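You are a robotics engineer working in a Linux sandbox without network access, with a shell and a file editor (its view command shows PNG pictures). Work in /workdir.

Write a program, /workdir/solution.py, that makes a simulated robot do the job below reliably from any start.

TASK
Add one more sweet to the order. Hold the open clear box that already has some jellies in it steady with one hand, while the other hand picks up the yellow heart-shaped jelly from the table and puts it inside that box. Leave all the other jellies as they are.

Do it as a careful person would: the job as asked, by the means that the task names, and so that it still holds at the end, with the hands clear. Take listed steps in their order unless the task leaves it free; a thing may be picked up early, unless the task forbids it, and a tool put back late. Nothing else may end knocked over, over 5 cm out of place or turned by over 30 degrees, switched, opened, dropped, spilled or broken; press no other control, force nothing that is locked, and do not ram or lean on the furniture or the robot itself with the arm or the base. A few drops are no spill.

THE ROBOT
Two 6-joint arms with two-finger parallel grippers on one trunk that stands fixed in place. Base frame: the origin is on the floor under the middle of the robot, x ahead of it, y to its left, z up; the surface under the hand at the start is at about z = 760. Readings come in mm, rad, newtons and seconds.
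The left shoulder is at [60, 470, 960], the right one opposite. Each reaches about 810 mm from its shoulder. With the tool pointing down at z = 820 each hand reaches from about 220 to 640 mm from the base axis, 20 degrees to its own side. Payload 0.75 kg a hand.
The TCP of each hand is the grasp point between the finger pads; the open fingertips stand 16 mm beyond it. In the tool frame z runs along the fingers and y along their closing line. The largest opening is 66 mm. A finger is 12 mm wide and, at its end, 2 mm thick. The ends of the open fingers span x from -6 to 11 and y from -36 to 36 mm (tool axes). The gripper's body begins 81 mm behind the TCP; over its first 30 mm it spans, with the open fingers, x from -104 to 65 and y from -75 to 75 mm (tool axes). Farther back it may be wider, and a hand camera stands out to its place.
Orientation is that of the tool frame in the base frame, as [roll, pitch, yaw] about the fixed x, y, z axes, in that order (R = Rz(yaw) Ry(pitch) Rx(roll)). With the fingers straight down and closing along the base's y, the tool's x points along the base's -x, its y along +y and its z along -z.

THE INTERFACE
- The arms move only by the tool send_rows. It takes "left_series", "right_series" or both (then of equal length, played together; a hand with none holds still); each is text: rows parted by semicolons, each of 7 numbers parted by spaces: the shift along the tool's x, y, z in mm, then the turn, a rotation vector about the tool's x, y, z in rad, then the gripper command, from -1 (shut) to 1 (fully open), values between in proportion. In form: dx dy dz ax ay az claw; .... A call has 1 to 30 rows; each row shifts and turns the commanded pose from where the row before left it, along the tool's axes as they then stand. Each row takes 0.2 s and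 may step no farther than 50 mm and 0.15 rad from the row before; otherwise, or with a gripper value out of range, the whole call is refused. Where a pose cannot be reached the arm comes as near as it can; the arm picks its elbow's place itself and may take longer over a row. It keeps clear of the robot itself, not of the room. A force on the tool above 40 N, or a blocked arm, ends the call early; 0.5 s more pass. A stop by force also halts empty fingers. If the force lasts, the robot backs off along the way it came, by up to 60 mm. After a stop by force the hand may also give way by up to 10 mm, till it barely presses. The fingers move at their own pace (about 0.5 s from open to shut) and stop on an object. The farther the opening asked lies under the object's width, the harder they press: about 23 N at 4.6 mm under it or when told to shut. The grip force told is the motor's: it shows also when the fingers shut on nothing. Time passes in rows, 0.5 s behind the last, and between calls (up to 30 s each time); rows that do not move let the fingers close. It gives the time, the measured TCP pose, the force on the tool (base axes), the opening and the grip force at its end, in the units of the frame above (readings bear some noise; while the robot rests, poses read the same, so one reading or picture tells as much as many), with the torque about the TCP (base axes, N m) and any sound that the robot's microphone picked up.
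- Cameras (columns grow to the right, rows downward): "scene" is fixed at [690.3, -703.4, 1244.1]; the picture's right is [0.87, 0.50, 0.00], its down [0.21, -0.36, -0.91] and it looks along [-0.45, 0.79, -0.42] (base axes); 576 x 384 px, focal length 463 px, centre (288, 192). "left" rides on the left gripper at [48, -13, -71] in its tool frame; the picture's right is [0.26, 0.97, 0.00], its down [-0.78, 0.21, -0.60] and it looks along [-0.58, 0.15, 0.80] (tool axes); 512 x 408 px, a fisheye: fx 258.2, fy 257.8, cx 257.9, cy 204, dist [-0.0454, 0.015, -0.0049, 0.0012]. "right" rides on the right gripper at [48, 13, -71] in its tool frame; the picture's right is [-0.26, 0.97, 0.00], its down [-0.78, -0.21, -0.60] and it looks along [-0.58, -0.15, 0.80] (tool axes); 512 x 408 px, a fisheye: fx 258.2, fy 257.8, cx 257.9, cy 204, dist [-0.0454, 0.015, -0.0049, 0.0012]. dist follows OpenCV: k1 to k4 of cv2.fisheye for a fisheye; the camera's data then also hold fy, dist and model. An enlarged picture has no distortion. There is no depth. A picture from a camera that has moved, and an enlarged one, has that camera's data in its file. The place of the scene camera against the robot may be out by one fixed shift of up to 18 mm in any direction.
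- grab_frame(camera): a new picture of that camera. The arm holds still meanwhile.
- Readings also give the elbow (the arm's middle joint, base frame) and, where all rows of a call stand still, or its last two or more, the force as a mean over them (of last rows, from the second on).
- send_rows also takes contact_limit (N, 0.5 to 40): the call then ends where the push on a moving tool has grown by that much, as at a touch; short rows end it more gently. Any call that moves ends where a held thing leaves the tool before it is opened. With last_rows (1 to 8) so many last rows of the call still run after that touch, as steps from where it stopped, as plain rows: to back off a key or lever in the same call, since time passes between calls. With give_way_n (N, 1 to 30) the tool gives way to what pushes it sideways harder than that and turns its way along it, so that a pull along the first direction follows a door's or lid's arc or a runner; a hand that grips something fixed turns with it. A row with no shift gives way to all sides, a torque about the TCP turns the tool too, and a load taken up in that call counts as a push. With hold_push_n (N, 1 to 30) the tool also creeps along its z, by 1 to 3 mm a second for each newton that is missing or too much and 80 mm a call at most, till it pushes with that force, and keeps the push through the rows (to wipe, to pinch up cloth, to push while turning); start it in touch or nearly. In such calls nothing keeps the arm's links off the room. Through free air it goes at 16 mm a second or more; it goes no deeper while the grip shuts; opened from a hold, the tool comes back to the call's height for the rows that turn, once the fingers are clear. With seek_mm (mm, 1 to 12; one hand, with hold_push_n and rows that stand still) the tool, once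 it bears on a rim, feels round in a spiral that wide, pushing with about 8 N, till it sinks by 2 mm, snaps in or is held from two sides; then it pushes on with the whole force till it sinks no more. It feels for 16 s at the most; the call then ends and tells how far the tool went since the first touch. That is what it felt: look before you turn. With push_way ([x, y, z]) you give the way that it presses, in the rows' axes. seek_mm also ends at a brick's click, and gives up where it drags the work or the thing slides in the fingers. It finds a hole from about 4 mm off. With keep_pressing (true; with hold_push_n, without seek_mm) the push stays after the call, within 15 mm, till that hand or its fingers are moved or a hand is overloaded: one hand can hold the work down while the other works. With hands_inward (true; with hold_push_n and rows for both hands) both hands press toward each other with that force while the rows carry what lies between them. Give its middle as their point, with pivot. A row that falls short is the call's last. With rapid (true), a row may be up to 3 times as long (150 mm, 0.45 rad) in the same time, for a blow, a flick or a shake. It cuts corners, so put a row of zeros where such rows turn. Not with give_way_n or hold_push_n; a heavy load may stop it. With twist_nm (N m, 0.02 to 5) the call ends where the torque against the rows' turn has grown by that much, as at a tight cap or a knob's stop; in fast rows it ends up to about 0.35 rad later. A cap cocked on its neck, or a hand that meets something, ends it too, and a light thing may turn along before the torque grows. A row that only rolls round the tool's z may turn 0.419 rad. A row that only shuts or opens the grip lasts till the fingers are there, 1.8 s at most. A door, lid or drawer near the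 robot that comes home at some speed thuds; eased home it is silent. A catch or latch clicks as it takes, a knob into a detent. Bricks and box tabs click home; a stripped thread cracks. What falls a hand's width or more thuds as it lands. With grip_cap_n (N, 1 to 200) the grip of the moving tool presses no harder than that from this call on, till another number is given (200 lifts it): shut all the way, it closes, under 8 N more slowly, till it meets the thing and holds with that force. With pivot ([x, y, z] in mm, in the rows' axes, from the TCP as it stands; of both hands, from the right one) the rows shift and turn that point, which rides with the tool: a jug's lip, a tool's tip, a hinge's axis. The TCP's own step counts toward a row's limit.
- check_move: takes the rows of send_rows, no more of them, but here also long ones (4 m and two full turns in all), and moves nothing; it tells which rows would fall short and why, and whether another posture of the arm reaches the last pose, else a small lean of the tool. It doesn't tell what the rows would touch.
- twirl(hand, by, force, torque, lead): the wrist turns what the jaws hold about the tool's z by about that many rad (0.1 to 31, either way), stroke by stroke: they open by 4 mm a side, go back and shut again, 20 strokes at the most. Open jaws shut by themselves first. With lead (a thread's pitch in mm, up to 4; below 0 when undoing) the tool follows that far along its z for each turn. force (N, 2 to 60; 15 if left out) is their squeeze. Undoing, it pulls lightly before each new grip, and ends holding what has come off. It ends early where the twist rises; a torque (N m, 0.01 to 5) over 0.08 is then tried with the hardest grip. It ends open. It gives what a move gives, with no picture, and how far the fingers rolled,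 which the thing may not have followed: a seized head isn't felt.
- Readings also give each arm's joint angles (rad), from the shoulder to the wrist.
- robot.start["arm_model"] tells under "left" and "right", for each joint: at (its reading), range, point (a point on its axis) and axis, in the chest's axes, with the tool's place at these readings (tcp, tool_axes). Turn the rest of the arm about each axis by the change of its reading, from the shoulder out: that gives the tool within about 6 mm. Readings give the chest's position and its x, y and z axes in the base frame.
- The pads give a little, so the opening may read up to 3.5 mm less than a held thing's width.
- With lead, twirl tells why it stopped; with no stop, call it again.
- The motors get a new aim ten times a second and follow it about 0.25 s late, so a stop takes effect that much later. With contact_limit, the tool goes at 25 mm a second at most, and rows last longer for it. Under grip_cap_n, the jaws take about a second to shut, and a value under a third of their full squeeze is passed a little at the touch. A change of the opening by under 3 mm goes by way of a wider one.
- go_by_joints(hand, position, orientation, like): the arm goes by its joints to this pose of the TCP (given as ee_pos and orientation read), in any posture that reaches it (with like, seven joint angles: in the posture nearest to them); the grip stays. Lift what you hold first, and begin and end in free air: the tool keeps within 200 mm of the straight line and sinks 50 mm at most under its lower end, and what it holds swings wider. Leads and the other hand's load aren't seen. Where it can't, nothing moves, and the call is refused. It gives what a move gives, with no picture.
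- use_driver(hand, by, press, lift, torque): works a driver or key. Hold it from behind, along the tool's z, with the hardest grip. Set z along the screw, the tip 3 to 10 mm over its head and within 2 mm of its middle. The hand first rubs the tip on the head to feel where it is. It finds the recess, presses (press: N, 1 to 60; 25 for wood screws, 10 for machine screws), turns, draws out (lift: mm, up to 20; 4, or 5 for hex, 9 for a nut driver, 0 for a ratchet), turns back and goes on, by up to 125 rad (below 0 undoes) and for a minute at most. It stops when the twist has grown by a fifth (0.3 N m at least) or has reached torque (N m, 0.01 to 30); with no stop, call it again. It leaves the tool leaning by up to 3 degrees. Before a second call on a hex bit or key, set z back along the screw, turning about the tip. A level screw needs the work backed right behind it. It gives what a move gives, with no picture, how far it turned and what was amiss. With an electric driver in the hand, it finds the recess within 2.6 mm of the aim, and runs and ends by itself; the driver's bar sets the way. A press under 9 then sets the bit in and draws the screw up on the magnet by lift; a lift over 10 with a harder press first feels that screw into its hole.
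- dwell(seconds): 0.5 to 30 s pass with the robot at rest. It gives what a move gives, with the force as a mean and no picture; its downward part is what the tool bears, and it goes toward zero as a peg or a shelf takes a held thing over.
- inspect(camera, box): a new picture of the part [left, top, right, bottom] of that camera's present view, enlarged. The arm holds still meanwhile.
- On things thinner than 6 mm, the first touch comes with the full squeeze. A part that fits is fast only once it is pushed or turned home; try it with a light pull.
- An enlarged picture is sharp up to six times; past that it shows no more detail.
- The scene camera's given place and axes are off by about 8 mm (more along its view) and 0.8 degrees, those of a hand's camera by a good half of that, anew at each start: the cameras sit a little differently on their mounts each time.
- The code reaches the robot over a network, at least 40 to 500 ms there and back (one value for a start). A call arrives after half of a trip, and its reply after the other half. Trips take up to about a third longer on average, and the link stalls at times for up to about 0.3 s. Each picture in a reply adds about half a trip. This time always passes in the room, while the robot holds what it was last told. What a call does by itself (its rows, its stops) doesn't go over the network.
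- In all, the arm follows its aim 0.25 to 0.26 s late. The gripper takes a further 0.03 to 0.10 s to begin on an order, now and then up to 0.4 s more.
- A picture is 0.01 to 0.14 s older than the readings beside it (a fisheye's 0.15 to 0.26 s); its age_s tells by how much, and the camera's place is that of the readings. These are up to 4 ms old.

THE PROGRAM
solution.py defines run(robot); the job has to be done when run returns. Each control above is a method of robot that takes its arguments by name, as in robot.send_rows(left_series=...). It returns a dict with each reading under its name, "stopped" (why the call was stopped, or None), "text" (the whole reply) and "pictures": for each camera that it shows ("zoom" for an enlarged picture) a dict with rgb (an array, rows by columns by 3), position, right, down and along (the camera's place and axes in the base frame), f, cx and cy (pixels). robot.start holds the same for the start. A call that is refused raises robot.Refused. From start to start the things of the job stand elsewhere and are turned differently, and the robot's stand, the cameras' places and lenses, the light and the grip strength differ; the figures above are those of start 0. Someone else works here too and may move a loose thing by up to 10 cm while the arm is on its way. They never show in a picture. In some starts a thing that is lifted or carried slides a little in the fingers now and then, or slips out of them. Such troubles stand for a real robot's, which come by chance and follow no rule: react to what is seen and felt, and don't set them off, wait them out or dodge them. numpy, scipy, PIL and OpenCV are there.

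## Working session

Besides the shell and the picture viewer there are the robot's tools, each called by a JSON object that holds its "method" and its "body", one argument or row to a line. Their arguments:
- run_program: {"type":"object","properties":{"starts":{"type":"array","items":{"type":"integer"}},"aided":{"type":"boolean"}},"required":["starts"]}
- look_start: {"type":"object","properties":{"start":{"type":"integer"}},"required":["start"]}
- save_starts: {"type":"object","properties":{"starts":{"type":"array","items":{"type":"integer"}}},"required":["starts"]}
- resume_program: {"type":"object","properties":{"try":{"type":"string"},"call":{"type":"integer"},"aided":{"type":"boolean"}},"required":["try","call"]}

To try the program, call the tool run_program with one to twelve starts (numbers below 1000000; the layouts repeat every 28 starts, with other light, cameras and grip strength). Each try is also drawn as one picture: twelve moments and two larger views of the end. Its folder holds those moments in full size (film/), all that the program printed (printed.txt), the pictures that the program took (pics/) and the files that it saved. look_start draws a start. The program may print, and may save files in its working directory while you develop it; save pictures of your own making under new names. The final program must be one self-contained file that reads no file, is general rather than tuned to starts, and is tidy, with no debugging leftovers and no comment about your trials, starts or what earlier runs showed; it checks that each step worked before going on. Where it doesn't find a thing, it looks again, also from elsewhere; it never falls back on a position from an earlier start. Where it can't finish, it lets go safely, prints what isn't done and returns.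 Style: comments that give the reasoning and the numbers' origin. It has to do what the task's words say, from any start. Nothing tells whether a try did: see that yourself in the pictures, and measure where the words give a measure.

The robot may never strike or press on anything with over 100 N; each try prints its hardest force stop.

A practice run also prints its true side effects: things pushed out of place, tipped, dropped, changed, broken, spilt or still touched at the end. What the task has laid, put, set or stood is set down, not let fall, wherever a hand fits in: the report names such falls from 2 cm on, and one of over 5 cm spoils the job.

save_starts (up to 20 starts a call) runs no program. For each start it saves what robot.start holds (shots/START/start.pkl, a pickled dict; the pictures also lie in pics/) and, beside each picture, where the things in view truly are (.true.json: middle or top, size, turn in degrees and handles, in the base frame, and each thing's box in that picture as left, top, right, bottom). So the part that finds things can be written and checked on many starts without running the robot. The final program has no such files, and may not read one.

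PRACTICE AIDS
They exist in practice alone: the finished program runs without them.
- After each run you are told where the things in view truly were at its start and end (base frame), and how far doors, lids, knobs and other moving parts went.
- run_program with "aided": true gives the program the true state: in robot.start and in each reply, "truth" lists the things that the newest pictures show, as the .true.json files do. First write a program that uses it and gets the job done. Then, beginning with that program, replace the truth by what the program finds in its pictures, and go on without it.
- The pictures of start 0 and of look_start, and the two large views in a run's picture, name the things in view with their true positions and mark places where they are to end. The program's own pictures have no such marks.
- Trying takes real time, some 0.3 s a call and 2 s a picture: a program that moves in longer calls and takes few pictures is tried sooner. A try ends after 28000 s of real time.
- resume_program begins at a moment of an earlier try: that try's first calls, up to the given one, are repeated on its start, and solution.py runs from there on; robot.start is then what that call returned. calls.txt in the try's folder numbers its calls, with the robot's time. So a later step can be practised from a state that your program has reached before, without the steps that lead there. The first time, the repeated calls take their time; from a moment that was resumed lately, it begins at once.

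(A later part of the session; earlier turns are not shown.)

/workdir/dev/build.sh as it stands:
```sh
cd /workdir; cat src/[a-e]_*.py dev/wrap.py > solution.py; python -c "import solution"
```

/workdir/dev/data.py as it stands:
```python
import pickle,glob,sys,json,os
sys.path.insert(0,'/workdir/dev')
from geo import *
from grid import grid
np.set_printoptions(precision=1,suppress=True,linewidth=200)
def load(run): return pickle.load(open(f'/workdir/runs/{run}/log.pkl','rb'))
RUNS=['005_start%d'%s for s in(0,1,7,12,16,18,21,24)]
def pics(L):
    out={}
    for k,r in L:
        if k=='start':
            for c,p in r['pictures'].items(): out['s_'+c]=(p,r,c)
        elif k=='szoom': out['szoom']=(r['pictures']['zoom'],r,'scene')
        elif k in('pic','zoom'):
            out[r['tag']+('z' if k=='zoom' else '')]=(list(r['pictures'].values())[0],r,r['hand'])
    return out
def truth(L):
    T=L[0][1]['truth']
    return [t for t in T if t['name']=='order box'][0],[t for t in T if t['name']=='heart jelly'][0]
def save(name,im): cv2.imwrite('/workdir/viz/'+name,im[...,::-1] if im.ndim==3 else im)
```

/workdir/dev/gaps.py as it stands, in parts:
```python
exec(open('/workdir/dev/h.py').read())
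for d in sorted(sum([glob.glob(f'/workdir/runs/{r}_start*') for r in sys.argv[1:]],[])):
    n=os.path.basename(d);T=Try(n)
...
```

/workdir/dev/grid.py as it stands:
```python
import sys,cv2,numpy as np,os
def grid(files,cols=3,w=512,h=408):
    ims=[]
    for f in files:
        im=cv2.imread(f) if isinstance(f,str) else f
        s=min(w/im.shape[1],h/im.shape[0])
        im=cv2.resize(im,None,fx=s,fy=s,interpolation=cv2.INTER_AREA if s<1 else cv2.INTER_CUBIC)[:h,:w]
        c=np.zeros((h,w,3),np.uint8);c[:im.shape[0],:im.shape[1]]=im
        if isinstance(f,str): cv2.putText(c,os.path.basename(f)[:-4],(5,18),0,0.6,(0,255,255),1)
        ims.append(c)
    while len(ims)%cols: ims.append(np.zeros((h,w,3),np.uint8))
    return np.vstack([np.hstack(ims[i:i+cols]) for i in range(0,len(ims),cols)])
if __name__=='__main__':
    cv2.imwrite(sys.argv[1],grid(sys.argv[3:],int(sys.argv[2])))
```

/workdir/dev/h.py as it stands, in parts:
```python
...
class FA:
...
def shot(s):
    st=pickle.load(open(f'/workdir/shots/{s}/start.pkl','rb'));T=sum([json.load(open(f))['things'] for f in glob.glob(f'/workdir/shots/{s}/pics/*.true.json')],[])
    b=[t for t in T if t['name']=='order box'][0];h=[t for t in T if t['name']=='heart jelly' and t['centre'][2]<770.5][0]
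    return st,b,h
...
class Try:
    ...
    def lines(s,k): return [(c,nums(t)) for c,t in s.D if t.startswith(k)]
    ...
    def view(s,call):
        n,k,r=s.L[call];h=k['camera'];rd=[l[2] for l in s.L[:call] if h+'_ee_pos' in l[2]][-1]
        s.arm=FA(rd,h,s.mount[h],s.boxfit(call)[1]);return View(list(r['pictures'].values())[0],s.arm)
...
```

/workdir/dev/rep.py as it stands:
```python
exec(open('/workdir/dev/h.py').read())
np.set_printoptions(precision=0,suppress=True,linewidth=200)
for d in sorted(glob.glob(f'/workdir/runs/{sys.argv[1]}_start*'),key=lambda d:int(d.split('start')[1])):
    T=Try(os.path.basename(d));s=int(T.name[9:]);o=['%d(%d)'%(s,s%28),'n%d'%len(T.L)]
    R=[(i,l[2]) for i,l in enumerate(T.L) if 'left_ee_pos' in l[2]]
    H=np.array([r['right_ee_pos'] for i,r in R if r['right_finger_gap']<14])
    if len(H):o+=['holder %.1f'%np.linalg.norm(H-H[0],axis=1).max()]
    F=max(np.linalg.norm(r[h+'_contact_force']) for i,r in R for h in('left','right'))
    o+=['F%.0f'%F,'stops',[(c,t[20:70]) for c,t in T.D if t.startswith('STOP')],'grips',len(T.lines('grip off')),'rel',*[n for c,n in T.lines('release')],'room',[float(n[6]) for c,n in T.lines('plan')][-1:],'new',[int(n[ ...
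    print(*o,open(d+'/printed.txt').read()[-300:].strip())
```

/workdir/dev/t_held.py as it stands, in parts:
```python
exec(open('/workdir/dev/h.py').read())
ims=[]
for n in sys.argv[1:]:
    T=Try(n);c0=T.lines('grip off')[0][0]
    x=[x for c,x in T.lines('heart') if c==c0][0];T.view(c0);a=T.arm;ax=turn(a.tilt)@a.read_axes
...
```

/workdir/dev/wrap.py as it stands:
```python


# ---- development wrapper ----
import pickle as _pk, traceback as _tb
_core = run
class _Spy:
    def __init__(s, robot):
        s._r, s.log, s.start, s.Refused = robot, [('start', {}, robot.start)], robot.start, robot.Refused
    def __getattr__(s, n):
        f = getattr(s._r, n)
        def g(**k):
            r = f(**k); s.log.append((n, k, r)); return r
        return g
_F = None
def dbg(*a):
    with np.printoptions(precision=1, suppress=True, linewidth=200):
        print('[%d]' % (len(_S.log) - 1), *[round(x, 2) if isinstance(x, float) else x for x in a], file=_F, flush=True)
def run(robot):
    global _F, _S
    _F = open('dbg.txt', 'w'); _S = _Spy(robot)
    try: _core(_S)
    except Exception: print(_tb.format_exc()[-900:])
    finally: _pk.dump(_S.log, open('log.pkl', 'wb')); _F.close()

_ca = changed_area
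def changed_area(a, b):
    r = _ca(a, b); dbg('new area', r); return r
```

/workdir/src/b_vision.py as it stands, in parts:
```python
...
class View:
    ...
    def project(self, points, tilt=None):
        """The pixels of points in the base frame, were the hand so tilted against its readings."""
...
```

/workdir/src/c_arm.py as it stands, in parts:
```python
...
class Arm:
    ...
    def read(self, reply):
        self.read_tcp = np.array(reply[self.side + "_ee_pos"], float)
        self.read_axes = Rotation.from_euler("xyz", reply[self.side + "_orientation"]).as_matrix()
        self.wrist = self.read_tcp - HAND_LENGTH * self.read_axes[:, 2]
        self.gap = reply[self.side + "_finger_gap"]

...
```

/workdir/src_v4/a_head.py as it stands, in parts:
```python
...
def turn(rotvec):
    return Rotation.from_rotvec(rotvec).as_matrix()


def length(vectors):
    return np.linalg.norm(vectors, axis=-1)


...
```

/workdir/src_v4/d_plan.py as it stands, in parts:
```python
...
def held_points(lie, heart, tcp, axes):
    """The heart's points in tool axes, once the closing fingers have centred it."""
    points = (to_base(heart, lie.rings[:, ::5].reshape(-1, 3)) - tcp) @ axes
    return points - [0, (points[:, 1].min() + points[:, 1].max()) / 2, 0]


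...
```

View /workdir/viz/a.png

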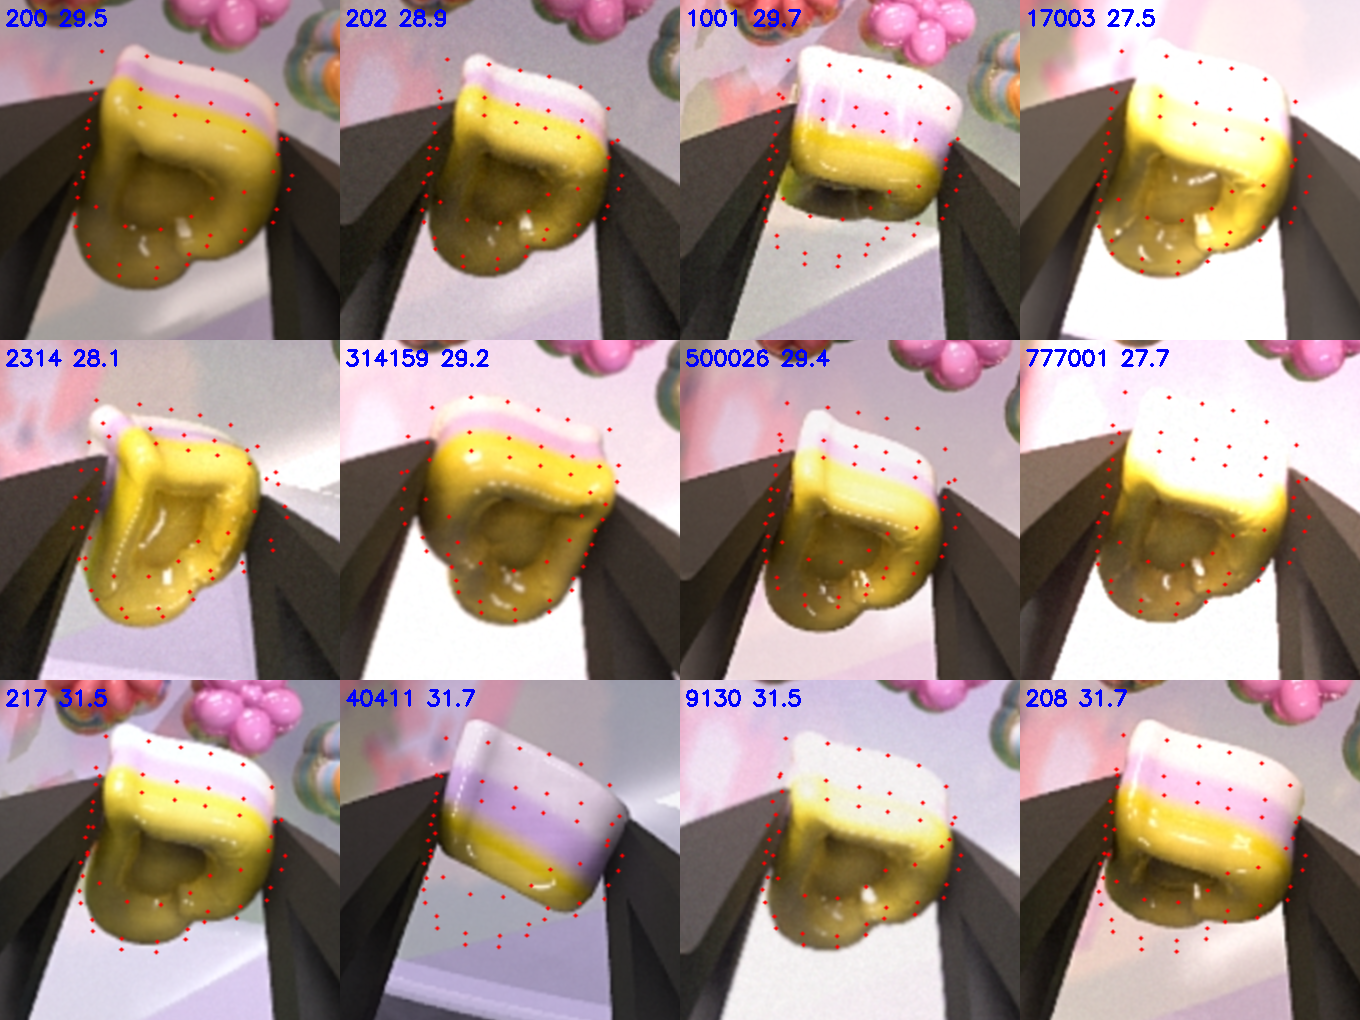

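```bash
cd /workdir && cat > dev/t_held2.py <<'EOF'
exec(open('/workdir/dev/h.py').read())
ims=[]
for d in sorted(sum([glob.glob(f'/workdir/runs/{r}_start*') for r in sys.argv[1:]],[])):
    n=os.path.basename(d);T=Try(n)
    if not T.lines('grip off'): continue
    c0,off=T.lines('grip off')[-1]
    x=[x for c,x in T.lines('heart') if c==c0][0];T.view(c0);a=T.arm;ax=turn(a.tilt)@a.read_axes
    ld=held_points(FlatHeart,np.r_[x[:3],np.radians(x[3])],a.wrist+200*ax[:,2],ax)
    cs=sorted({c for c,x in T.lines('box') if c0<c<T.lines('release')[-1][0]})
    for c in (cs[0],cs[-1]):
        v=T.view(c);Q=v.project(ld@T.arm.read_axes.T+T.arm.read_tcp,np.zeros(3))
        im=cv2.getRectSubPix(v.lens['rgb'],(160,160),tuple(Q.mean(0).round()))
        cv2.putText(im,'%s %.1f'%(n[9:],T.arm.gap) if c==cs[0] else '%.0f %.0f | %.1f %.1f'%(ld[:,0].min(),ld[:,0].max(),off[0],off[2]),(2,14),0,.45,(0,0,255),1);ims.append(im)
save('a.png',tile(ims,8,160,160))
EOF
python dev/t_held2.py 025 026 && python - <<'EOF'
exec(open('/workdir/dev/h.py').read())
for n in ('026_40411','026_2314'):
    T=Try(n);print([(i,l[2]['left_finger_gap'],l[2]['left_gripper_force']) for i,l in enumerate(T.L) if 'left_ee_pos' in l[2] and l[2]['left_finger_gap']<44])
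EOF
```

```text
[(46, 31.7, 3.0), (47, 31.7, 2.6), (48, 31.7, 2.5), (49, 31.7, 2.7), (50, 31.7, 3.0), (51, 31.7, 2.7), (53, 31.7, 2.9), (55, 31.7, 2.4), (57, 31.7, 2.4), (58, 31.7, 3.2)]
[(37, 31.2, 2.7), (38, 28.1, 2.8), (39, 28.1, 3.4), (40, 28.1, 2.6), (41, 28.1, 3.2), (42, 28.1, 2.8), (44, 28.1, 3.4), (46, 28.1, 3.1), (48, 28.1, 2.8), (49, 28.1, 3.4)]
```

View /workdir/viz/a.png

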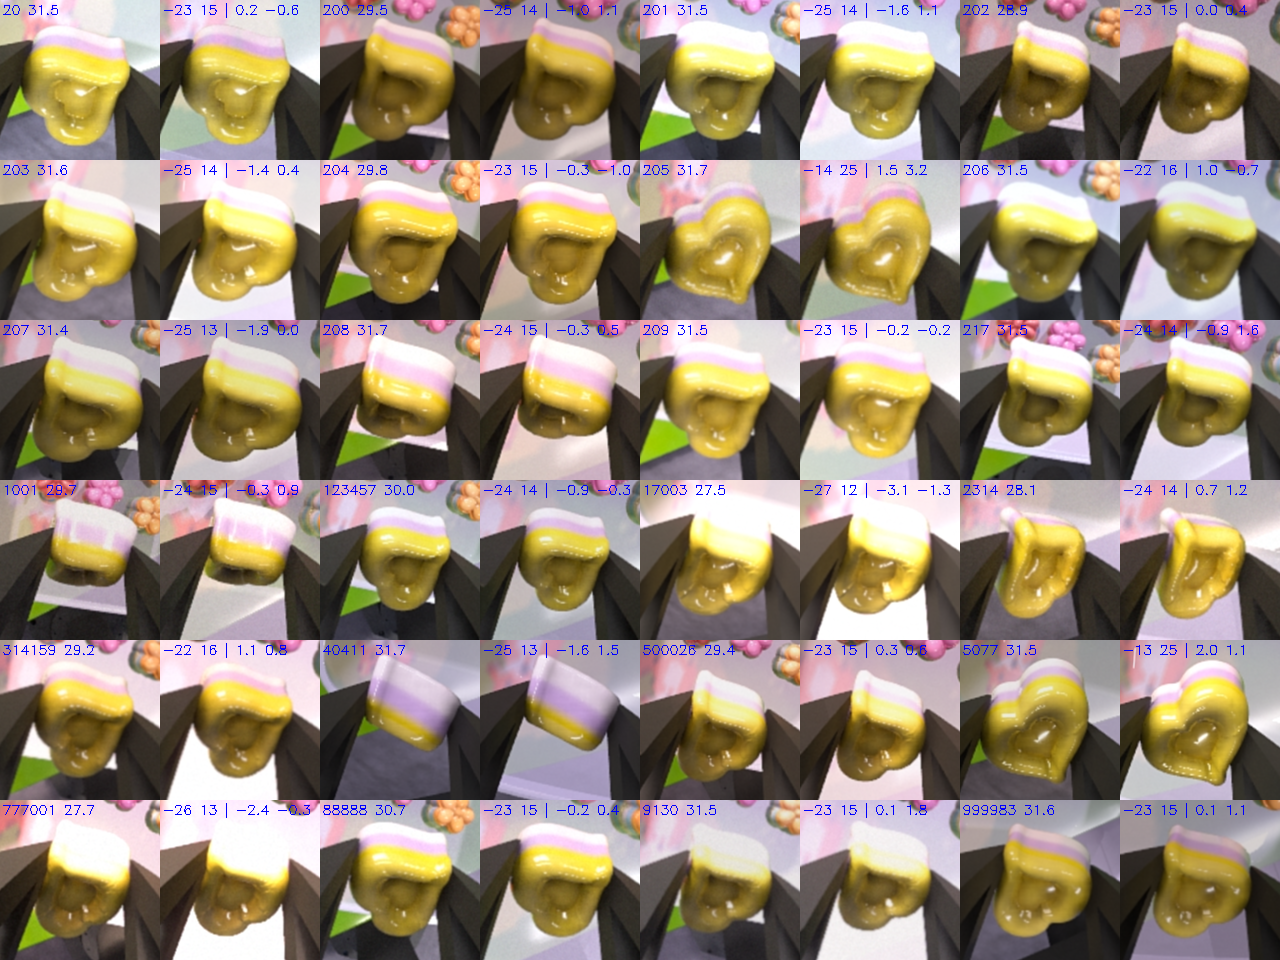

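```bash
cd /workdir && python - <<'EOF'
exec(open('/workdir/dev/h.py').read())
H={}
for s in os.listdir('shots'):
    try: H[int(s)%28]=shot(s)[2]['centre']
    except Exception as e: pass
for d in sorted(glob.glob('runs/02[56]*')):
    T=Try(os.path.basename(d));s=int(T.name[9:]);x=T.lines('heart')[-1][1]
    print(s,(x[:2]-H[s%28][:2]).round(),end='; ')
EOF
sh dev/build.sh
```

```text
20 [1. 3.]; 200 [9. 6.]; 201 [-11.  -3.]; 202 [-0.  3.]; 203 [1. 1.]; 204 [-1. -3.]; 205 [12. 14.]; 206 [5. 8.]; 207 [3. 2.]; 208 [-2.  1.]; 209 [2. 2.]; 217 [-22. -15.]; 1001 [-24. -14.]; 123457 [-12.  -6.]; 17003 [ 2. -0.]; 2314 [4. 5.]; 314159 [-8. -2.]; 40411 [4. 0.]; 500026 [ 9. 16.]; 5077 [ 9. 16.]; 777001 [9. 3.]; 88888 [6. 6.]; 9130 [ 9. 14.]; 999983 [9. 8.]; 
```

{"method": "run_program", "body": {
  "starts": [3000,3002,3003,3005,3010,3011,3013,3017,3018,3019,3020,3021]
}}

```text
start 3000: the program ran to its end; ended at 147 s after 59 calls; force stops 0; side effects: none; picture: runs/027_start3000/film.png
truly, at the start (base frame, mm): order box middle [430.0, -147.0, 808.0], turned 55.0 degrees; heart jelly middle [358.0, 172.0, 769.0]; flower jelly middle [367.0, -166.0, 793.0]; shell jelly middle [451.0, -166.0, 794.0]; swirl jelly middle [367.0, -166.0, 774.0]; star jelly middle [413.0, -196.0, 773.0]; ring jelly middle [457.0, -230.0, 774.0]; flower jelly middle [406.0, -136.0, 772.0]; daisy jelly middle [435.0, -96.0, 792.0]; rose jelly middle [453.0, -167.0, 773.0]; barcode sticker middle [540.0, -195.0, 806.0], turned 62.0 degrees; daisy jelly middle [497.0, -198.0, 772.0]; heart jelly middle [435.0, -96.0, 772.0]; dessert fork middle [425.0, -355.0, 764.0], turned 76.0 degrees; dahlia jelly middle [483.0, -124.0, 773.0]; flower jelly middle [528.0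, -155.0, 772.0]
truly, at the end (base frame, mm): order box middle [431.0, -146.0, 808.0], turned 55.0 degrees; heart jelly middle [393.0, -94.0, 772.0]; flower jelly middle [368.0, -164.0, 793.0]; swirl jelly middle [368.0, -165.0, 774.0]; star jelly middle [415.0, -194.0, 773.0]; shell jelly middle [452.0, -164.0, 794.0]; flower jelly middle [407.0, -134.0, 772.0]; ring jelly middle [459.0, -227.0, 774.0]; rose jelly middle [454.0, -165.0, 773.0]; daisy jelly middle [435.0, -94.0, 792.0]; dessert fork middle [425.0, -355.0, 764.0], turned 76.0 degrees; heart jelly middle [435.0, -94.0, 772.0]; daisy jelly middle [499.0, -195.0, 772.0]; barcode sticker middle [541.0, -193.0, 806.0], turned 62.0 degrees; dahlia jelly middle [484.0, -121.0, 773.0]; flower jelly middle [529.0, -151.0, 772.0]

start 3002: the program ran to its end; ended at 146 s after 61 calls; force stops 2, the hardest at 40 N; side effects: none; picture: runs/027_start3002/film.png
truly, at the start (base frame, mm): order box middle [430.0, -147.0, 808.0], turned 55.0 degrees; heart jelly middle [327.0, 136.0, 769.0]; flower jelly middle [367.0, -166.0, 793.0]; flower jelly middle [527.0, 29.0, 794.0]; ring jelly middle [527.0, 28.0, 774.0]; swirl jelly middle [367.0, -166.0, 774.0]; daisy jelly middle [435.0, -96.0, 792.0]; order box lid middle [619.0, 24.0, 870.0], turned 118.0 degrees; shell jelly middle [451.0, -166.0, 794.0]; dahlia jelly middle [576.0, 49.0, 795.0]; flower jelly middle [406.0, -136.0, 772.0]; box lid middle [621.0, 19.0, 858.0], turned 116.0 degrees; shell jelly middle [545.0, -25.0, 794.0]; star jelly middle [413.0, -196.0, 773.0]; heart jelly middle [435.0, -96.0, 772.0]; star jelly middle [577.0, 53.0, 773.0]
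truly, at the end (base frame, mm): order box middle [430.0, -145.0, 808.0], turned 55.0 degrees; heart jelly middle [395.0, -99.0, 772.0]; flower jelly middle [367.0, -164.0, 793.0]; swirl jelly middle [368.0, -165.0, 774.0]; star jelly middle [414.0, -194.0, 773.0]; shell jelly middle [452.0, -164.0, 794.0]; flower jelly middle [407.0, -134.0, 772.0]; ring jelly middle [458.0, -228.0, 774.0]; rose jelly middle [454.0, -165.0, 773.0]; daisy jelly middle [435.0, -94.0, 792.0]; dessert fork middle [425.0, -355.0, 764.0], turned 76.0 degrees; barcode sticker middle [541.0, -192.0, 806.0], turned 62.0 degrees; daisy jelly middle [498.0, -196.0, 772.0]; heart jelly middle [435.0, -94.0, 772.0]; dahlia jelly middle [484.0, -121.0, 773.0]; flower jelly middle [529.0, -151.0, 772.0]

start 3003: the program ran to its end; ended at 136 s after 59 calls; force stops 0; side effects: none; picture: runs/027_start3003/film.png
truly, at the start (base frame, mm): order box middle [430.0, -47.0, 808.0], turned 55.0 degrees; heart jelly middle [392.0, 160.0, 769.0]; flower jelly middle [367.0, -66.0, 793.0]; swirl jelly middle [367.0, -66.0, 774.0]; shell jelly middle [451.0, -66.0, 794.0]; star jelly middle [413.0, -96.0, 773.0]; flower jelly middle [406.0, -36.0, 772.0]; daisy jelly middle [435.0, 4.0, 792.0]; ring jelly middle [457.0, -130.0, 774.0]; rose jelly middle [453.0, -67.0, 773.0]; heart jelly middle [435.0, 4.0, 772.0]; barcode sticker middle [540.0, -95.0, 806.0], turned 62.0 degrees; daisy jelly middle [497.0, -98.0, 772.0]; dahlia jelly middle [483.0, -24.0, 773.0]; dessert fork middle [425.0, -255.0, 764.0], turned 76.0 degrees; flower jelly middle [528.0, -55.0, 772.0]
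truly, at the end (base frame, mm): order box middle [430.0, -48.0, 808.0], turned 55.0 degrees; heart jelly middle [390.0, 29.0, 772.0]; dessert fork middle [425.0, -255.0, 764.0], turned 76.0 degrees; flower jelly middle [367.0, -67.0, 793.0]; ring jelly middle [455.0, -133.0, 774.0]; star jelly middle [413.0, -98.0, 773.0]; shell jelly middle [451.0, -68.0, 794.0]; swirl jelly middle [367.0, -68.0, 774.0]; crumpled tissue middle [509.0, -322.0, 772.0]; flower jelly middle [527.0, 129.0, 794.0]; rose jelly middle [453.0, -69.0, 773.0]; daisy jelly middle [496.0, -101.0, 772.0]; barcode sticker middle [541.0, -95.0, 806.0], turned 62.0 degrees; flower jelly middle [407.0, -37.0, 772.0]; ring jelly middle [527.0, 128.0, 774.0]; order box lid middle [619.0, 125.0, 870.0], turned 118.0 degrees

start 3005: the program ran to its end; ended at 135 s after 59 calls; force stops 0; side effects: none; picture: runs/027_start3005/film.png
truly, at the start (base frame, mm): order box middle [430.0, -47.0, 808.0], turned 55.0 degrees; heart jelly middle [403.0, 158.0, 769.0]; flower jelly middle [367.0, -66.0, 793.0]; swirl jelly middle [367.0, -66.0, 774.0]; shell jelly middle [451.0, -66.0, 794.0]; star jelly middle [413.0, -96.0, 773.0]; flower jelly middle [406.0, -36.0, 772.0]; daisy jelly middle [435.0, 4.0, 792.0]; rose jelly middle [453.0, -67.0, 773.0]; ring jelly middle [457.0, -130.0, 774.0]; heart jelly middle [435.0, 4.0, 772.0]; barcode sticker middle [540.0, -95.0, 806.0], turned 62.0 degrees; daisy jelly middle [497.0, -98.0, 772.0]; dahlia jelly middle [483.0, -24.0, 773.0]; dessert fork middle [425.0, -255.0, 764.0], turned 76.0 degrees; flower jelly middle [528.0, -55.0, 772.0]
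truly, at the end (base frame, mm): order box middle [430.0, -48.0, 808.0], turned 55.0 degrees; heart jelly middle [375.0, 15.0, 772.0]; dessert fork middle [425.0, -255.0, 764.0], turned 76.0 degrees; flower jelly middle [367.0, -66.0, 793.0]; ring jelly middle [457.0, -131.0, 774.0]; star jelly middle [413.0, -97.0, 773.0]; swirl jelly middle [367.0, -67.0, 774.0]; shell jelly middle [451.0, -67.0, 794.0]; crumpled tissue middle [508.0, -322.0, 772.0]; flower jelly middle [527.0, 129.0, 794.0]; rose jelly middle [453.0, -68.0, 773.0]; barcode sticker middle [540.0, -95.0, 806.0], turned 62.0 degrees; daisy jelly middle [497.0, -99.0, 772.0]; flower jelly middle [406.0, -36.0, 772.0]; ring jelly middle [527.0, 128.0, 774.0]; daisy jelly middle [435.0, 4.0, 792.0]

start 3010: the program ran to its end; ended at 139 s after 60 calls; force stops 0; side effects: none; picture: runs/027_start3010/film.png
truly, at the start (base frame, mm): order box middle [430.0, -47.0, 808.0], turned 55.0 degrees; heart jelly middle [327.0, 170.0, 769.0]; flower jelly middle [367.0, -66.0, 793.0]; daisy jelly middle [435.0, 4.0, 792.0]; flower jelly middle [527.0, 129.0, 794.0]; heart jelly middle [435.0, 4.0, 772.0]; swirl jelly middle [367.0, -66.0, 774.0]; shell jelly middle [451.0, -66.0, 794.0]; ring jelly middle [527.0, 128.0, 774.0]; flower jelly middle [406.0, -36.0, 772.0]; star jelly middle [413.0, -96.0, 773.0]; shell jelly middle [545.0, 75.0, 794.0]; order box lid middle [619.0, 124.0, 870.0], turned 118.0 degrees; box lid middle [621.0, 119.0, 858.0], turned 116.0 degrees; dahlia jelly middle [576.0, 149.0, 795.0]; ring jelly middle [545.0, 75.0, 774.0]
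truly, at the end (base frame, mm): order box middle [430.0, -48.0, 808.0], turned 54.0 degrees; heart jelly middle [381.0, 18.0, 772.0]; dessert fork middle [425.0, -255.0, 764.0], turned 76.0 degrees; flower jelly middle [367.0, -66.0, 793.0]; ring jelly middle [456.0, -133.0, 774.0]; star jelly middle [413.0, -98.0, 773.0]; shell jelly middle [451.0, -67.0, 794.0]; swirl jelly middle [368.0, -67.0, 774.0]; crumpled tissue middle [508.0, -322.0, 772.0]; rose jelly middle [453.0, -68.0, 773.0]; flower jelly middle [527.0, 129.0, 794.0]; barcode sticker middle [541.0, -95.0, 806.0], turned 62.0 degrees; daisy jelly middle [497.0, -101.0, 772.0]; flower jelly middle [407.0, -37.0, 772.0]; ring jelly middle [527.0, 128.0, 774.0]; order box lid middle [619.0, 124.0, 870.0], turned 118.0 degrees

start 3011: the program ran to its end; ended at 141 s after 59 calls; force stops 0; side effects: none; picture: runs/027_start3011/film.png
truly, at the start (base frame, mm): order box middle [430.0, -147.0, 808.0], turned 55.0 degrees; heart jelly middle [378.0, 133.0, 769.0]; flower jelly middle [367.0, -166.0, 793.0]; flower jelly middle [527.0, 29.0, 794.0]; shell jelly middle [451.0, -166.0, 794.0]; swirl jelly middle [367.0, -166.0, 774.0]; star jelly middle [413.0, -196.0, 773.0]; daisy jelly middle [435.0, -96.0, 792.0]; ring jelly middle [527.0, 28.0, 774.0]; order box lid middle [619.0, 24.0, 870.0], turned 118.0 degrees; ring jelly middle [457.0, -230.0, 774.0]; flower jelly middle [406.0, -136.0, 772.0]; box lid middle [621.0, 19.0, 858.0], turned 116.0 degrees; dahlia jelly middle [576.0, 49.0, 795.0]; shell jelly middle [545.0, -25.0, 794.0]; rose jelly middle [453.0, -167.0, 773.0]
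truly, at the end (base frame, mm): order box middle [432.0, -144.0, 808.0], turned 55.0 degrees; heart jelly middle [383.0, -108.0, 772.0]; flower jelly middle [369.0, -163.0, 793.0]; swirl jelly middle [369.0, -164.0, 774.0]; shell jelly middle [453.0, -164.0, 794.0]; star jelly middle [415.0, -193.0, 773.0]; ring jelly middle [459.0, -228.0, 774.0]; flower jelly middle [409.0, -134.0, 772.0]; rose jelly middle [455.0, -165.0, 773.0]; daisy jelly middle [437.0, -93.0, 792.0]; dessert fork middle [425.0, -355.0, 764.0], turned 76.0 degrees; barcode sticker middle [542.0, -192.0, 806.0], turned 62.0 degrees; daisy jelly middle [499.0, -196.0, 772.0]; heart jelly middle [437.0, -94.0, 772.0]; dahlia jelly middle [485.0, -122.0, 773.0]; flower jelly middle [530.0, -152.0, 772.0]

start 3013: the program ran to its end; ended at 139 s after 60 calls; force stops 0; side effects: none; picture: runs/027_start3013/film.png
truly, at the start (base frame, mm): order box middle [430.0, -97.0, 808.0], turned 55.0 degrees; heart jelly middle [414.0, 118.0, 769.0]; flower jelly middle [367.0, -116.0, 793.0]; swirl jelly middle [367.0, -116.0, 774.0]; shell jelly middle [451.0, -116.0, 794.0]; daisy jelly middle [435.0, -46.0, 792.0]; star jelly middle [413.0, -146.0, 773.0]; flower jelly middle [406.0, -86.0, 772.0]; heart jelly middle [435.0, -46.0, 772.0]; ring jelly middle [457.0, -180.0, 774.0]; rose jelly middle [453.0, -117.0, 773.0]; barcode sticker middle [540.0, -145.0, 806.0], turned 62.0 degrees; flower jelly middle [527.0, 79.0, 794.0]; daisy jelly middle [497.0, -148.0, 772.0]; dahlia jelly middle [483.0, -74.0, 773.0]; dessert fork middle [425.0, -305.0, 764.0], turned 76.0 degrees
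truly, at the end (base frame, mm): order box middle [431.0, -95.0, 808.0], turned 55.0 degrees; heart jelly middle [388.0, -32.0, 772.0]; flower jelly middle [368.0, -114.0, 793.0]; star jelly middle [414.0, -144.0, 773.0]; swirl jelly middle [368.0, -115.0, 774.0]; dessert fork middle [425.0, -305.0, 764.0], turned 76.0 degrees; shell jelly middle [452.0, -114.0, 794.0]; ring jelly middle [458.0, -178.0, 774.0]; flower jelly middle [407.0, -84.0, 772.0]; rose jelly middle [454.0, -115.0, 773.0]; daisy jelly middle [498.0, -146.0, 772.0]; barcode sticker middle [541.0, -142.0, 806.0], turned 62.0 degrees; daisy jelly middle [435.0, -44.0, 792.0]; heart jelly middle [435.0, -44.0, 772.0]; crumpled tissue middle [508.0, -372.0, 772.0]; dahlia jelly middle [484.0, -71.0, 773.0]

start 3017: the program ran to its end; ended at 180 s after 68 calls; force stops 0; side effects: none; picture: runs/027_start3017/film.png
truly, at the start (base frame, mm): order box middle [480.0, -197.0, 808.0], turned 55.0 degrees; heart jelly middle [480.0, 140.0, 769.0]; flower jelly middle [417.0, -216.0, 793.0]; swirl jelly middle [417.0, -216.0, 774.0]; shell jelly middle [501.0, -216.0, 794.0]; star jelly middle [463.0, -246.0, 773.0]; flower jelly middle [456.0, -186.0, 772.0]; daisy jelly middle [485.0, -146.0, 792.0]; rose jelly middle [503.0, -217.0, 773.0]; ring jelly middle [507.0, -280.0, 774.0]; heart jelly middle [485.0, -146.0, 772.0]; barcode sticker middle [590.0, -245.0, 806.0], turned 62.0 degrees; dahlia jelly middle [533.0, -174.0, 773.0]; daisy jelly middle [547.0, -248.0, 772.0]; flower jelly middle [578.0, -205.0, 772.0]; dessert fork middle [475.0, -405.0, 764.0], turned 76.0 degrees
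truly, at the end (base frame, mm): order box middle [471.0, -194.0, 808.0], turned 57.0 degrees; heart jelly middle [432.0, -143.0, 772.0]; flower jelly middle [409.0, -215.0, 793.0]; swirl jelly middle [410.0, -216.0, 774.0]; shell jelly middle [494.0, -212.0, 794.0]; flower jelly middle [447.0, -184.0, 772.0]; star jelly middle [457.0, -244.0, 773.0]; daisy jelly middle [474.0, -143.0, 792.0]; heart jelly middle [474.0, -143.0, 772.0]; rose jelly middle [496.0, -213.0, 773.0]; ring jelly middle [501.0, -277.0, 774.0]; dahlia jelly middle [524.0, -169.0, 773.0]; daisy jelly middle [541.0, -243.0, 772.0]; barcode sticker middle [584.0, -237.0, 806.0], turned 64.0 degrees; flower jelly middle [570.0, -198.0, 772.0]; dessert fork middle [475.0, -405.0, 764.0], turned 76.0 degrees

start 3018: the program ran to its end; ended at 163 s after 60 calls; force stops 0; side effects: none; picture: runs/027_start3018/film.png
truly, at the start (base frame, mm): order box middle [430.0, -147.0, 808.0], turned 55.0 degrees; heart jelly middle [379.0, 134.0, 769.0]; flower jelly middle [367.0, -166.0, 793.0]; swirl jelly middle [367.0, -166.0, 774.0]; shell jelly middle [451.0, -166.0, 794.0]; daisy jelly middle [435.0, -96.0, 792.0]; star jelly middle [413.0, -196.0, 773.0]; flower jelly middle [406.0, -136.0, 772.0]; rose jelly middle [453.0, -167.0, 773.0]; heart jelly middle [435.0, -96.0, 772.0]; ring jelly middle [457.0, -230.0, 774.0]; barcode sticker middle [540.0, -195.0, 806.0], turned 62.0 degrees; dahlia jelly middle [483.0, -124.0, 773.0]; daisy jelly middle [497.0, -198.0, 772.0]; flower jelly middle [527.0, 29.0, 794.0]; dessert fork middle [425.0, -355.0, 764.0], turned 76.0 degrees
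truly, at the end (base frame, mm): order box middle [431.0, -147.0, 808.0], turned 54.0 degrees; heart jelly middle [384.0, -108.0, 772.0]; flower jelly middle [368.0, -165.0, 793.0]; swirl jelly middle [369.0, -165.0, 774.0]; star jelly middle [414.0, -195.0, 773.0]; shell jelly middle [453.0, -165.0, 794.0]; ring jelly middle [458.0, -230.0, 774.0]; flower jelly middle [408.0, -135.0, 772.0]; rose jelly middle [455.0, -166.0, 773.0]; daisy jelly middle [437.0, -95.0, 792.0]; dessert fork middle [425.0, -355.0, 764.0], turned 76.0 degrees; barcode sticker middle [541.0, -195.0, 806.0], turned 61.0 degrees; daisy jelly middle [499.0, -198.0, 772.0]; heart jelly middle [437.0, -95.0, 772.0]; dahlia jelly middle [485.0, -123.0, 773.0]; flower jelly middle [529.0, -155.0, 772.0]

start 3019: the program ran to its end; ended at 134 s after 60 calls; force stops 0; side effects: none; picture: runs/027_start3019/film.png
truly, at the start (base frame, mm): order box middle [430.0, -47.0, 808.0], turned 55.0 degrees; heart jelly middle [412.0, 184.0, 769.0]; flower jelly middle [527.0, 129.0, 794.0]; order box lid middle [619.0, 124.0, 870.0], turned 118.0 degrees; ring jelly middle [527.0, 128.0, 774.0]; box lid middle [621.0, 119.0, 858.0], turned 116.0 degrees; daisy jelly middle [435.0, 4.0, 792.0]; flower jelly middle [367.0, -66.0, 793.0]; dahlia jelly middle [576.0, 149.0, 795.0]; shell jelly middle [545.0, 75.0, 794.0]; heart jelly middle [435.0, 4.0, 772.0]; star jelly middle [577.0, 153.0, 773.0]; swirl jelly middle [367.0, -66.0, 774.0]; ring jelly middle [545.0, 75.0, 774.0]; star jelly middle [413.0, -96.0, 773.0]; stock box middle [621.0, 118.0, 808.0], turned 116.0 degrees
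truly, at the end (base frame, mm): order box middle [430.0, -47.0, 808.0], turned 55.0 degrees; heart jelly middle [392.0, 29.0, 772.0]; dessert fork middle [425.0, -255.0, 764.0], turned 76.0 degrees; flower jelly middle [368.0, -66.0, 793.0]; star jelly middle [414.0, -96.0, 773.0]; ring jelly middle [458.0, -130.0, 774.0]; swirl jelly middle [368.0, -66.0, 774.0]; shell jelly middle [452.0, -66.0, 794.0]; flower jelly middle [527.0, 129.0, 794.0]; crumpled tissue middle [508.0, -322.0, 772.0]; rose jelly middle [454.0, -67.0, 773.0]; flower jelly middle [407.0, -36.0, 772.0]; barcode sticker middle [541.0, -95.0, 806.0], turned 62.0 degrees; daisy jelly middle [498.0, -98.0, 772.0]; ring jelly middle [527.0, 128.0, 774.0]; order box lid middle [619.0, 124.0, 870.0], turned 118.0 degrees

start 3020: the program ran to its end; ended at 142 s after 60 calls; force stops 0; side effects: none; picture: runs/027_start3020/film.png
truly, at the start (base frame, mm): order box middle [430.0, -47.0, 808.0], turned 55.0 degrees; heart jelly middle [331.0, 166.0, 769.0]; flower jelly middle [367.0, -66.0, 793.0]; daisy jelly middle [435.0, 4.0, 792.0]; swirl jelly middle [367.0, -66.0, 774.0]; flower jelly middle [527.0, 129.0, 794.0]; heart jelly middle [435.0, 4.0, 772.0]; shell jelly middle [451.0, -66.0, 794.0]; star jelly middle [413.0, -96.0, 773.0]; flower jelly middle [406.0, -36.0, 772.0]; ring jelly middle [527.0, 128.0, 774.0]; shell jelly middle [545.0, 75.0, 794.0]; order box lid middle [619.0, 124.0, 870.0], turned 118.0 degrees; box lid middle [621.0, 119.0, 858.0], turned 116.0 degrees; rose jelly middle [453.0, -67.0, 773.0]; dahlia jelly middle [576.0, 149.0, 795.0]
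truly, at the end (base frame, mm): order box middle [430.0, -48.0, 808.0], turned 54.0 degrees; heart jelly middle [380.0, 17.0, 772.0]; dessert fork middle [425.0, -255.0, 764.0], turned 76.0 degrees; flower jelly middle [367.0, -66.0, 793.0]; star jelly middle [413.0, -97.0, 773.0]; ring jelly middle [457.0, -131.0, 774.0]; swirl jelly middle [367.0, -67.0, 774.0]; shell jelly middle [451.0, -67.0, 794.0]; crumpled tissue middle [508.0, -322.0, 772.0]; flower jelly middle [527.0, 129.0, 794.0]; rose jelly middle [453.0, -68.0, 773.0]; barcode sticker middle [540.0, -96.0, 806.0], turned 62.0 degrees; daisy jelly middle [497.0, -99.0, 772.0]; flower jelly middle [407.0, -37.0, 772.0]; ring jelly middle [527.0, 128.0, 774.0]; order box lid middle [619.0, 124.0, 870.0], turned 118.0 degrees

start 3021: the program ran to its end; ended at 137 s after 60 calls; force stops 0; side effects: none; picture: runs/027_start3021/film.png
truly, at the start (base frame, mm): order box middle [480.0, -97.0, 808.0], turned 55.0 degrees; heart jelly middle [402.0, 187.0, 769.0]; flower jelly middle [417.0, -116.0, 793.0]; swirl jelly middle [417.0, -116.0, 774.0]; flower jelly middle [456.0, -86.0, 772.0]; daisy jelly middle [485.0, -46.0, 792.0]; shell jelly middle [501.0, -116.0, 794.0]; star jelly middle [463.0, -146.0, 773.0]; heart jelly middle [485.0, -46.0, 772.0]; rose jelly middle [503.0, -117.0, 773.0]; ring jelly middle [507.0, -180.0, 774.0]; dahlia jelly middle [533.0, -74.0, 773.0]; daisy jelly middle [547.0, -148.0, 772.0]; barcode sticker middle [590.0, -145.0, 806.0], turned 62.0 degrees; dessert fork middle [475.0, -305.0, 764.0], turned 76.0 degrees; flower jelly middle [578.0, -105.0, 772.0]
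truly, at the end (base frame, mm): order box middle [479.0, -98.0, 808.0], turned 55.0 degrees; heart jelly middle [440.0, -46.0, 772.0]; flower jelly middle [416.0, -117.0, 793.0]; swirl jelly middle [416.0, -117.0, 774.0]; star jelly middle [463.0, -147.0, 773.0]; dessert fork middle [475.0, -305.0, 764.0], turned 76.0 degrees; shell jelly middle [501.0, -117.0, 794.0]; ring jelly middle [506.0, -181.0, 774.0]; flower jelly middle [456.0, -87.0, 772.0]; rose jelly middle [502.0, -118.0, 773.0]; daisy jelly middle [484.0, -47.0, 792.0]; daisy jelly middle [547.0, -149.0, 772.0]; barcode sticker middle [590.0, -145.0, 806.0], turned 62.0 degrees; heart jelly middle [484.0, -47.0, 772.0]; dahlia jelly middle [532.0, -75.0, 773.0]; crumpled tissue middle [558.0, -372.0, 772.0]
```

```bash
cd /workdir && python dev/rep.py 027; python - <<'EOF'
exec(open('/workdir/dev/h.py').read())
for n in ('027_3002','025_202'):
    T=Try(n);c0=T.lines('release')[0][0]
    for i,l in enumerate(T.L):
        if i>=c0 and i<c0+9 and 'left_ee_pos' in l[2]:
            r=l[2];a=FA(r,'left');print(n,i,a.read_tcp,np.array(r['left_contact_force']),'reach %.1f'%length(a.wrist-[60,470,960]),np.degrees(r['left_joint angles'])[[0,1,3,5]],(r['stopped'] or '')[:20],l[1].get('left_series','')[:0])
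EOF
```

```text
3000(4) n60 holder 1.2 F29 stops [] grips 1 rel [12. 64. 26.] room [1.9] new [1256] 
3002(6) n62 holder 1.5 F36 stops [(51, '11 (left hand): the force on the tool passed its l'), (53, '3 (left hand): the force on the tool passed its li')] grips 1 rel [12. 64. 26.] room [1.66] new [1276] 
3003(7) n60 holder 1.1 F31 stops [] grips 1 rel [28. 75. 17.] room [5.24] new [1216] 
3005(9) n60 holder 0.9 F32 stops [] grips 1 rel [26. 79. 16.] room [3.91] new [1248] 
3010(14) n61 holder 1.3 F34 stops [] grips 1 rel [23. 77. 17.] room [4.03] new [1260] 
3011(15) n60 holder 0.9 F32 stops [] grips 1 rel [ 7. 64. 31.] room [1.33] new [1328] 
3013(17) n61 holder 2.4 F31 stops [] grips 1 rel [19. 72. 20.] room [4.65] new [1184] 
3017(21) n69 holder 69.9 F34 stops [] grips 1 rel [12. 64. 25.] room [-0.56] new [1328] 
3018(22) n61 holder 1.1 F34 stops [] grips 1 rel [ 8. 66. 22.] room [1.19] new [1328] 
3019(23) n61 holder 1.4 F35 stops [] grips 1 rel [29. 74. 20.] room [5.3] new [1232] 
3020(24) n61 holder 1.0 F33 stops [] grips 1 rel [24. 77. 17.] room [4.32] new [1240] 
3021(25) n61 holder 1.3 F35 stops [] grips 1 rel [15. 64. 17.] room [1.73] new [1232] 
027_3002 49 [381.5 -94.1 800.8] [-3.1  7.1  5.3] reach 586.2 [62.2 61.5 40.5 59.6]  
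027_3002 50 [381.9 -94.1 800.6] [ 4.5 -9.   0.2] reach 586.2 [62.2 61.5 40.5 59.5]  
027_3002 51 [386.4 -97.1 842.4] [ 4.1 -8.3  0.6] reach 586.8 [61.9 57.9 40.  61.3] stopped in row 11 (l 
027_3002 52 [386.2 -95.1 909.4] [  5.4 -11.5  -5.2] reach 586.3 [61.9 51.4 40.4 64.4]  
027_3002 53 [385.9 -98.4 920.1] [  8.1 -16.3   2.6] reach 584.9 [61.9 50.  41.6 62.7] stopped in row 3 (le 
027_3002 54 [ 391.3  -63.8 1036.3] [ 12.  -20.9   3.9] reach 582.7 [57.9 37.7 43.1 68.7]  
027_3002 56 [ 365.5   80.1 1035.5] [ 14.1 -18.3   5.8] reach 513.9 [51.6 15.8 75.2 72.6]  
027_3002 57 [ 338.4  220.6 1035.5] [ 13.  -11.4   4.1] reach 457.2 [40.8  1.2 93.3 83. ]  
025_202 49 [379. -96. 798.] [-1.9  2.1  3.4] reach 586.5 [62.3 61.8 40.3 59.4]  
025_202 50 [379.5 -96.1 797.9] [-6.4 12.1 -0.2] reach 586.3 [62.3 61.8 40.3 59.2]  
025_202 51 [384.4 -98.5 837. ] [  5.2 -11.4  -6.4] reach 588.7 [62.  59.  38.7 62.1]  
025_202 52 [383.9 -96.7 922.1] [ 11.8 -23.3  -1.6] reach 590.2 [61.9 51.8 37.2 67.4]  
025_202 53 [385.2 -95.3 933.8] [-14.9  28.1  -4.5] reach 589.9 [61.7 50.6 37.6 67.4] stopped in row 2 (le 
025_202 55 [364.9  49.3 964.2] [ 11.2 -18.1  -0.9] reach 514.8 [55.5 24.5 75.  67.5]  
025_202 56 [ 347.7  195.8 1011.7] [ 11.9 -12.5   1.6] reach 461.5 [43.7  5.9 92.  79.2]  
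025_202 57 [ 342.7  229.3 1023.3] [ 12.5 -11.1   4.1] reach 452.8 [39.9  2.  94.6 82.6]  
```

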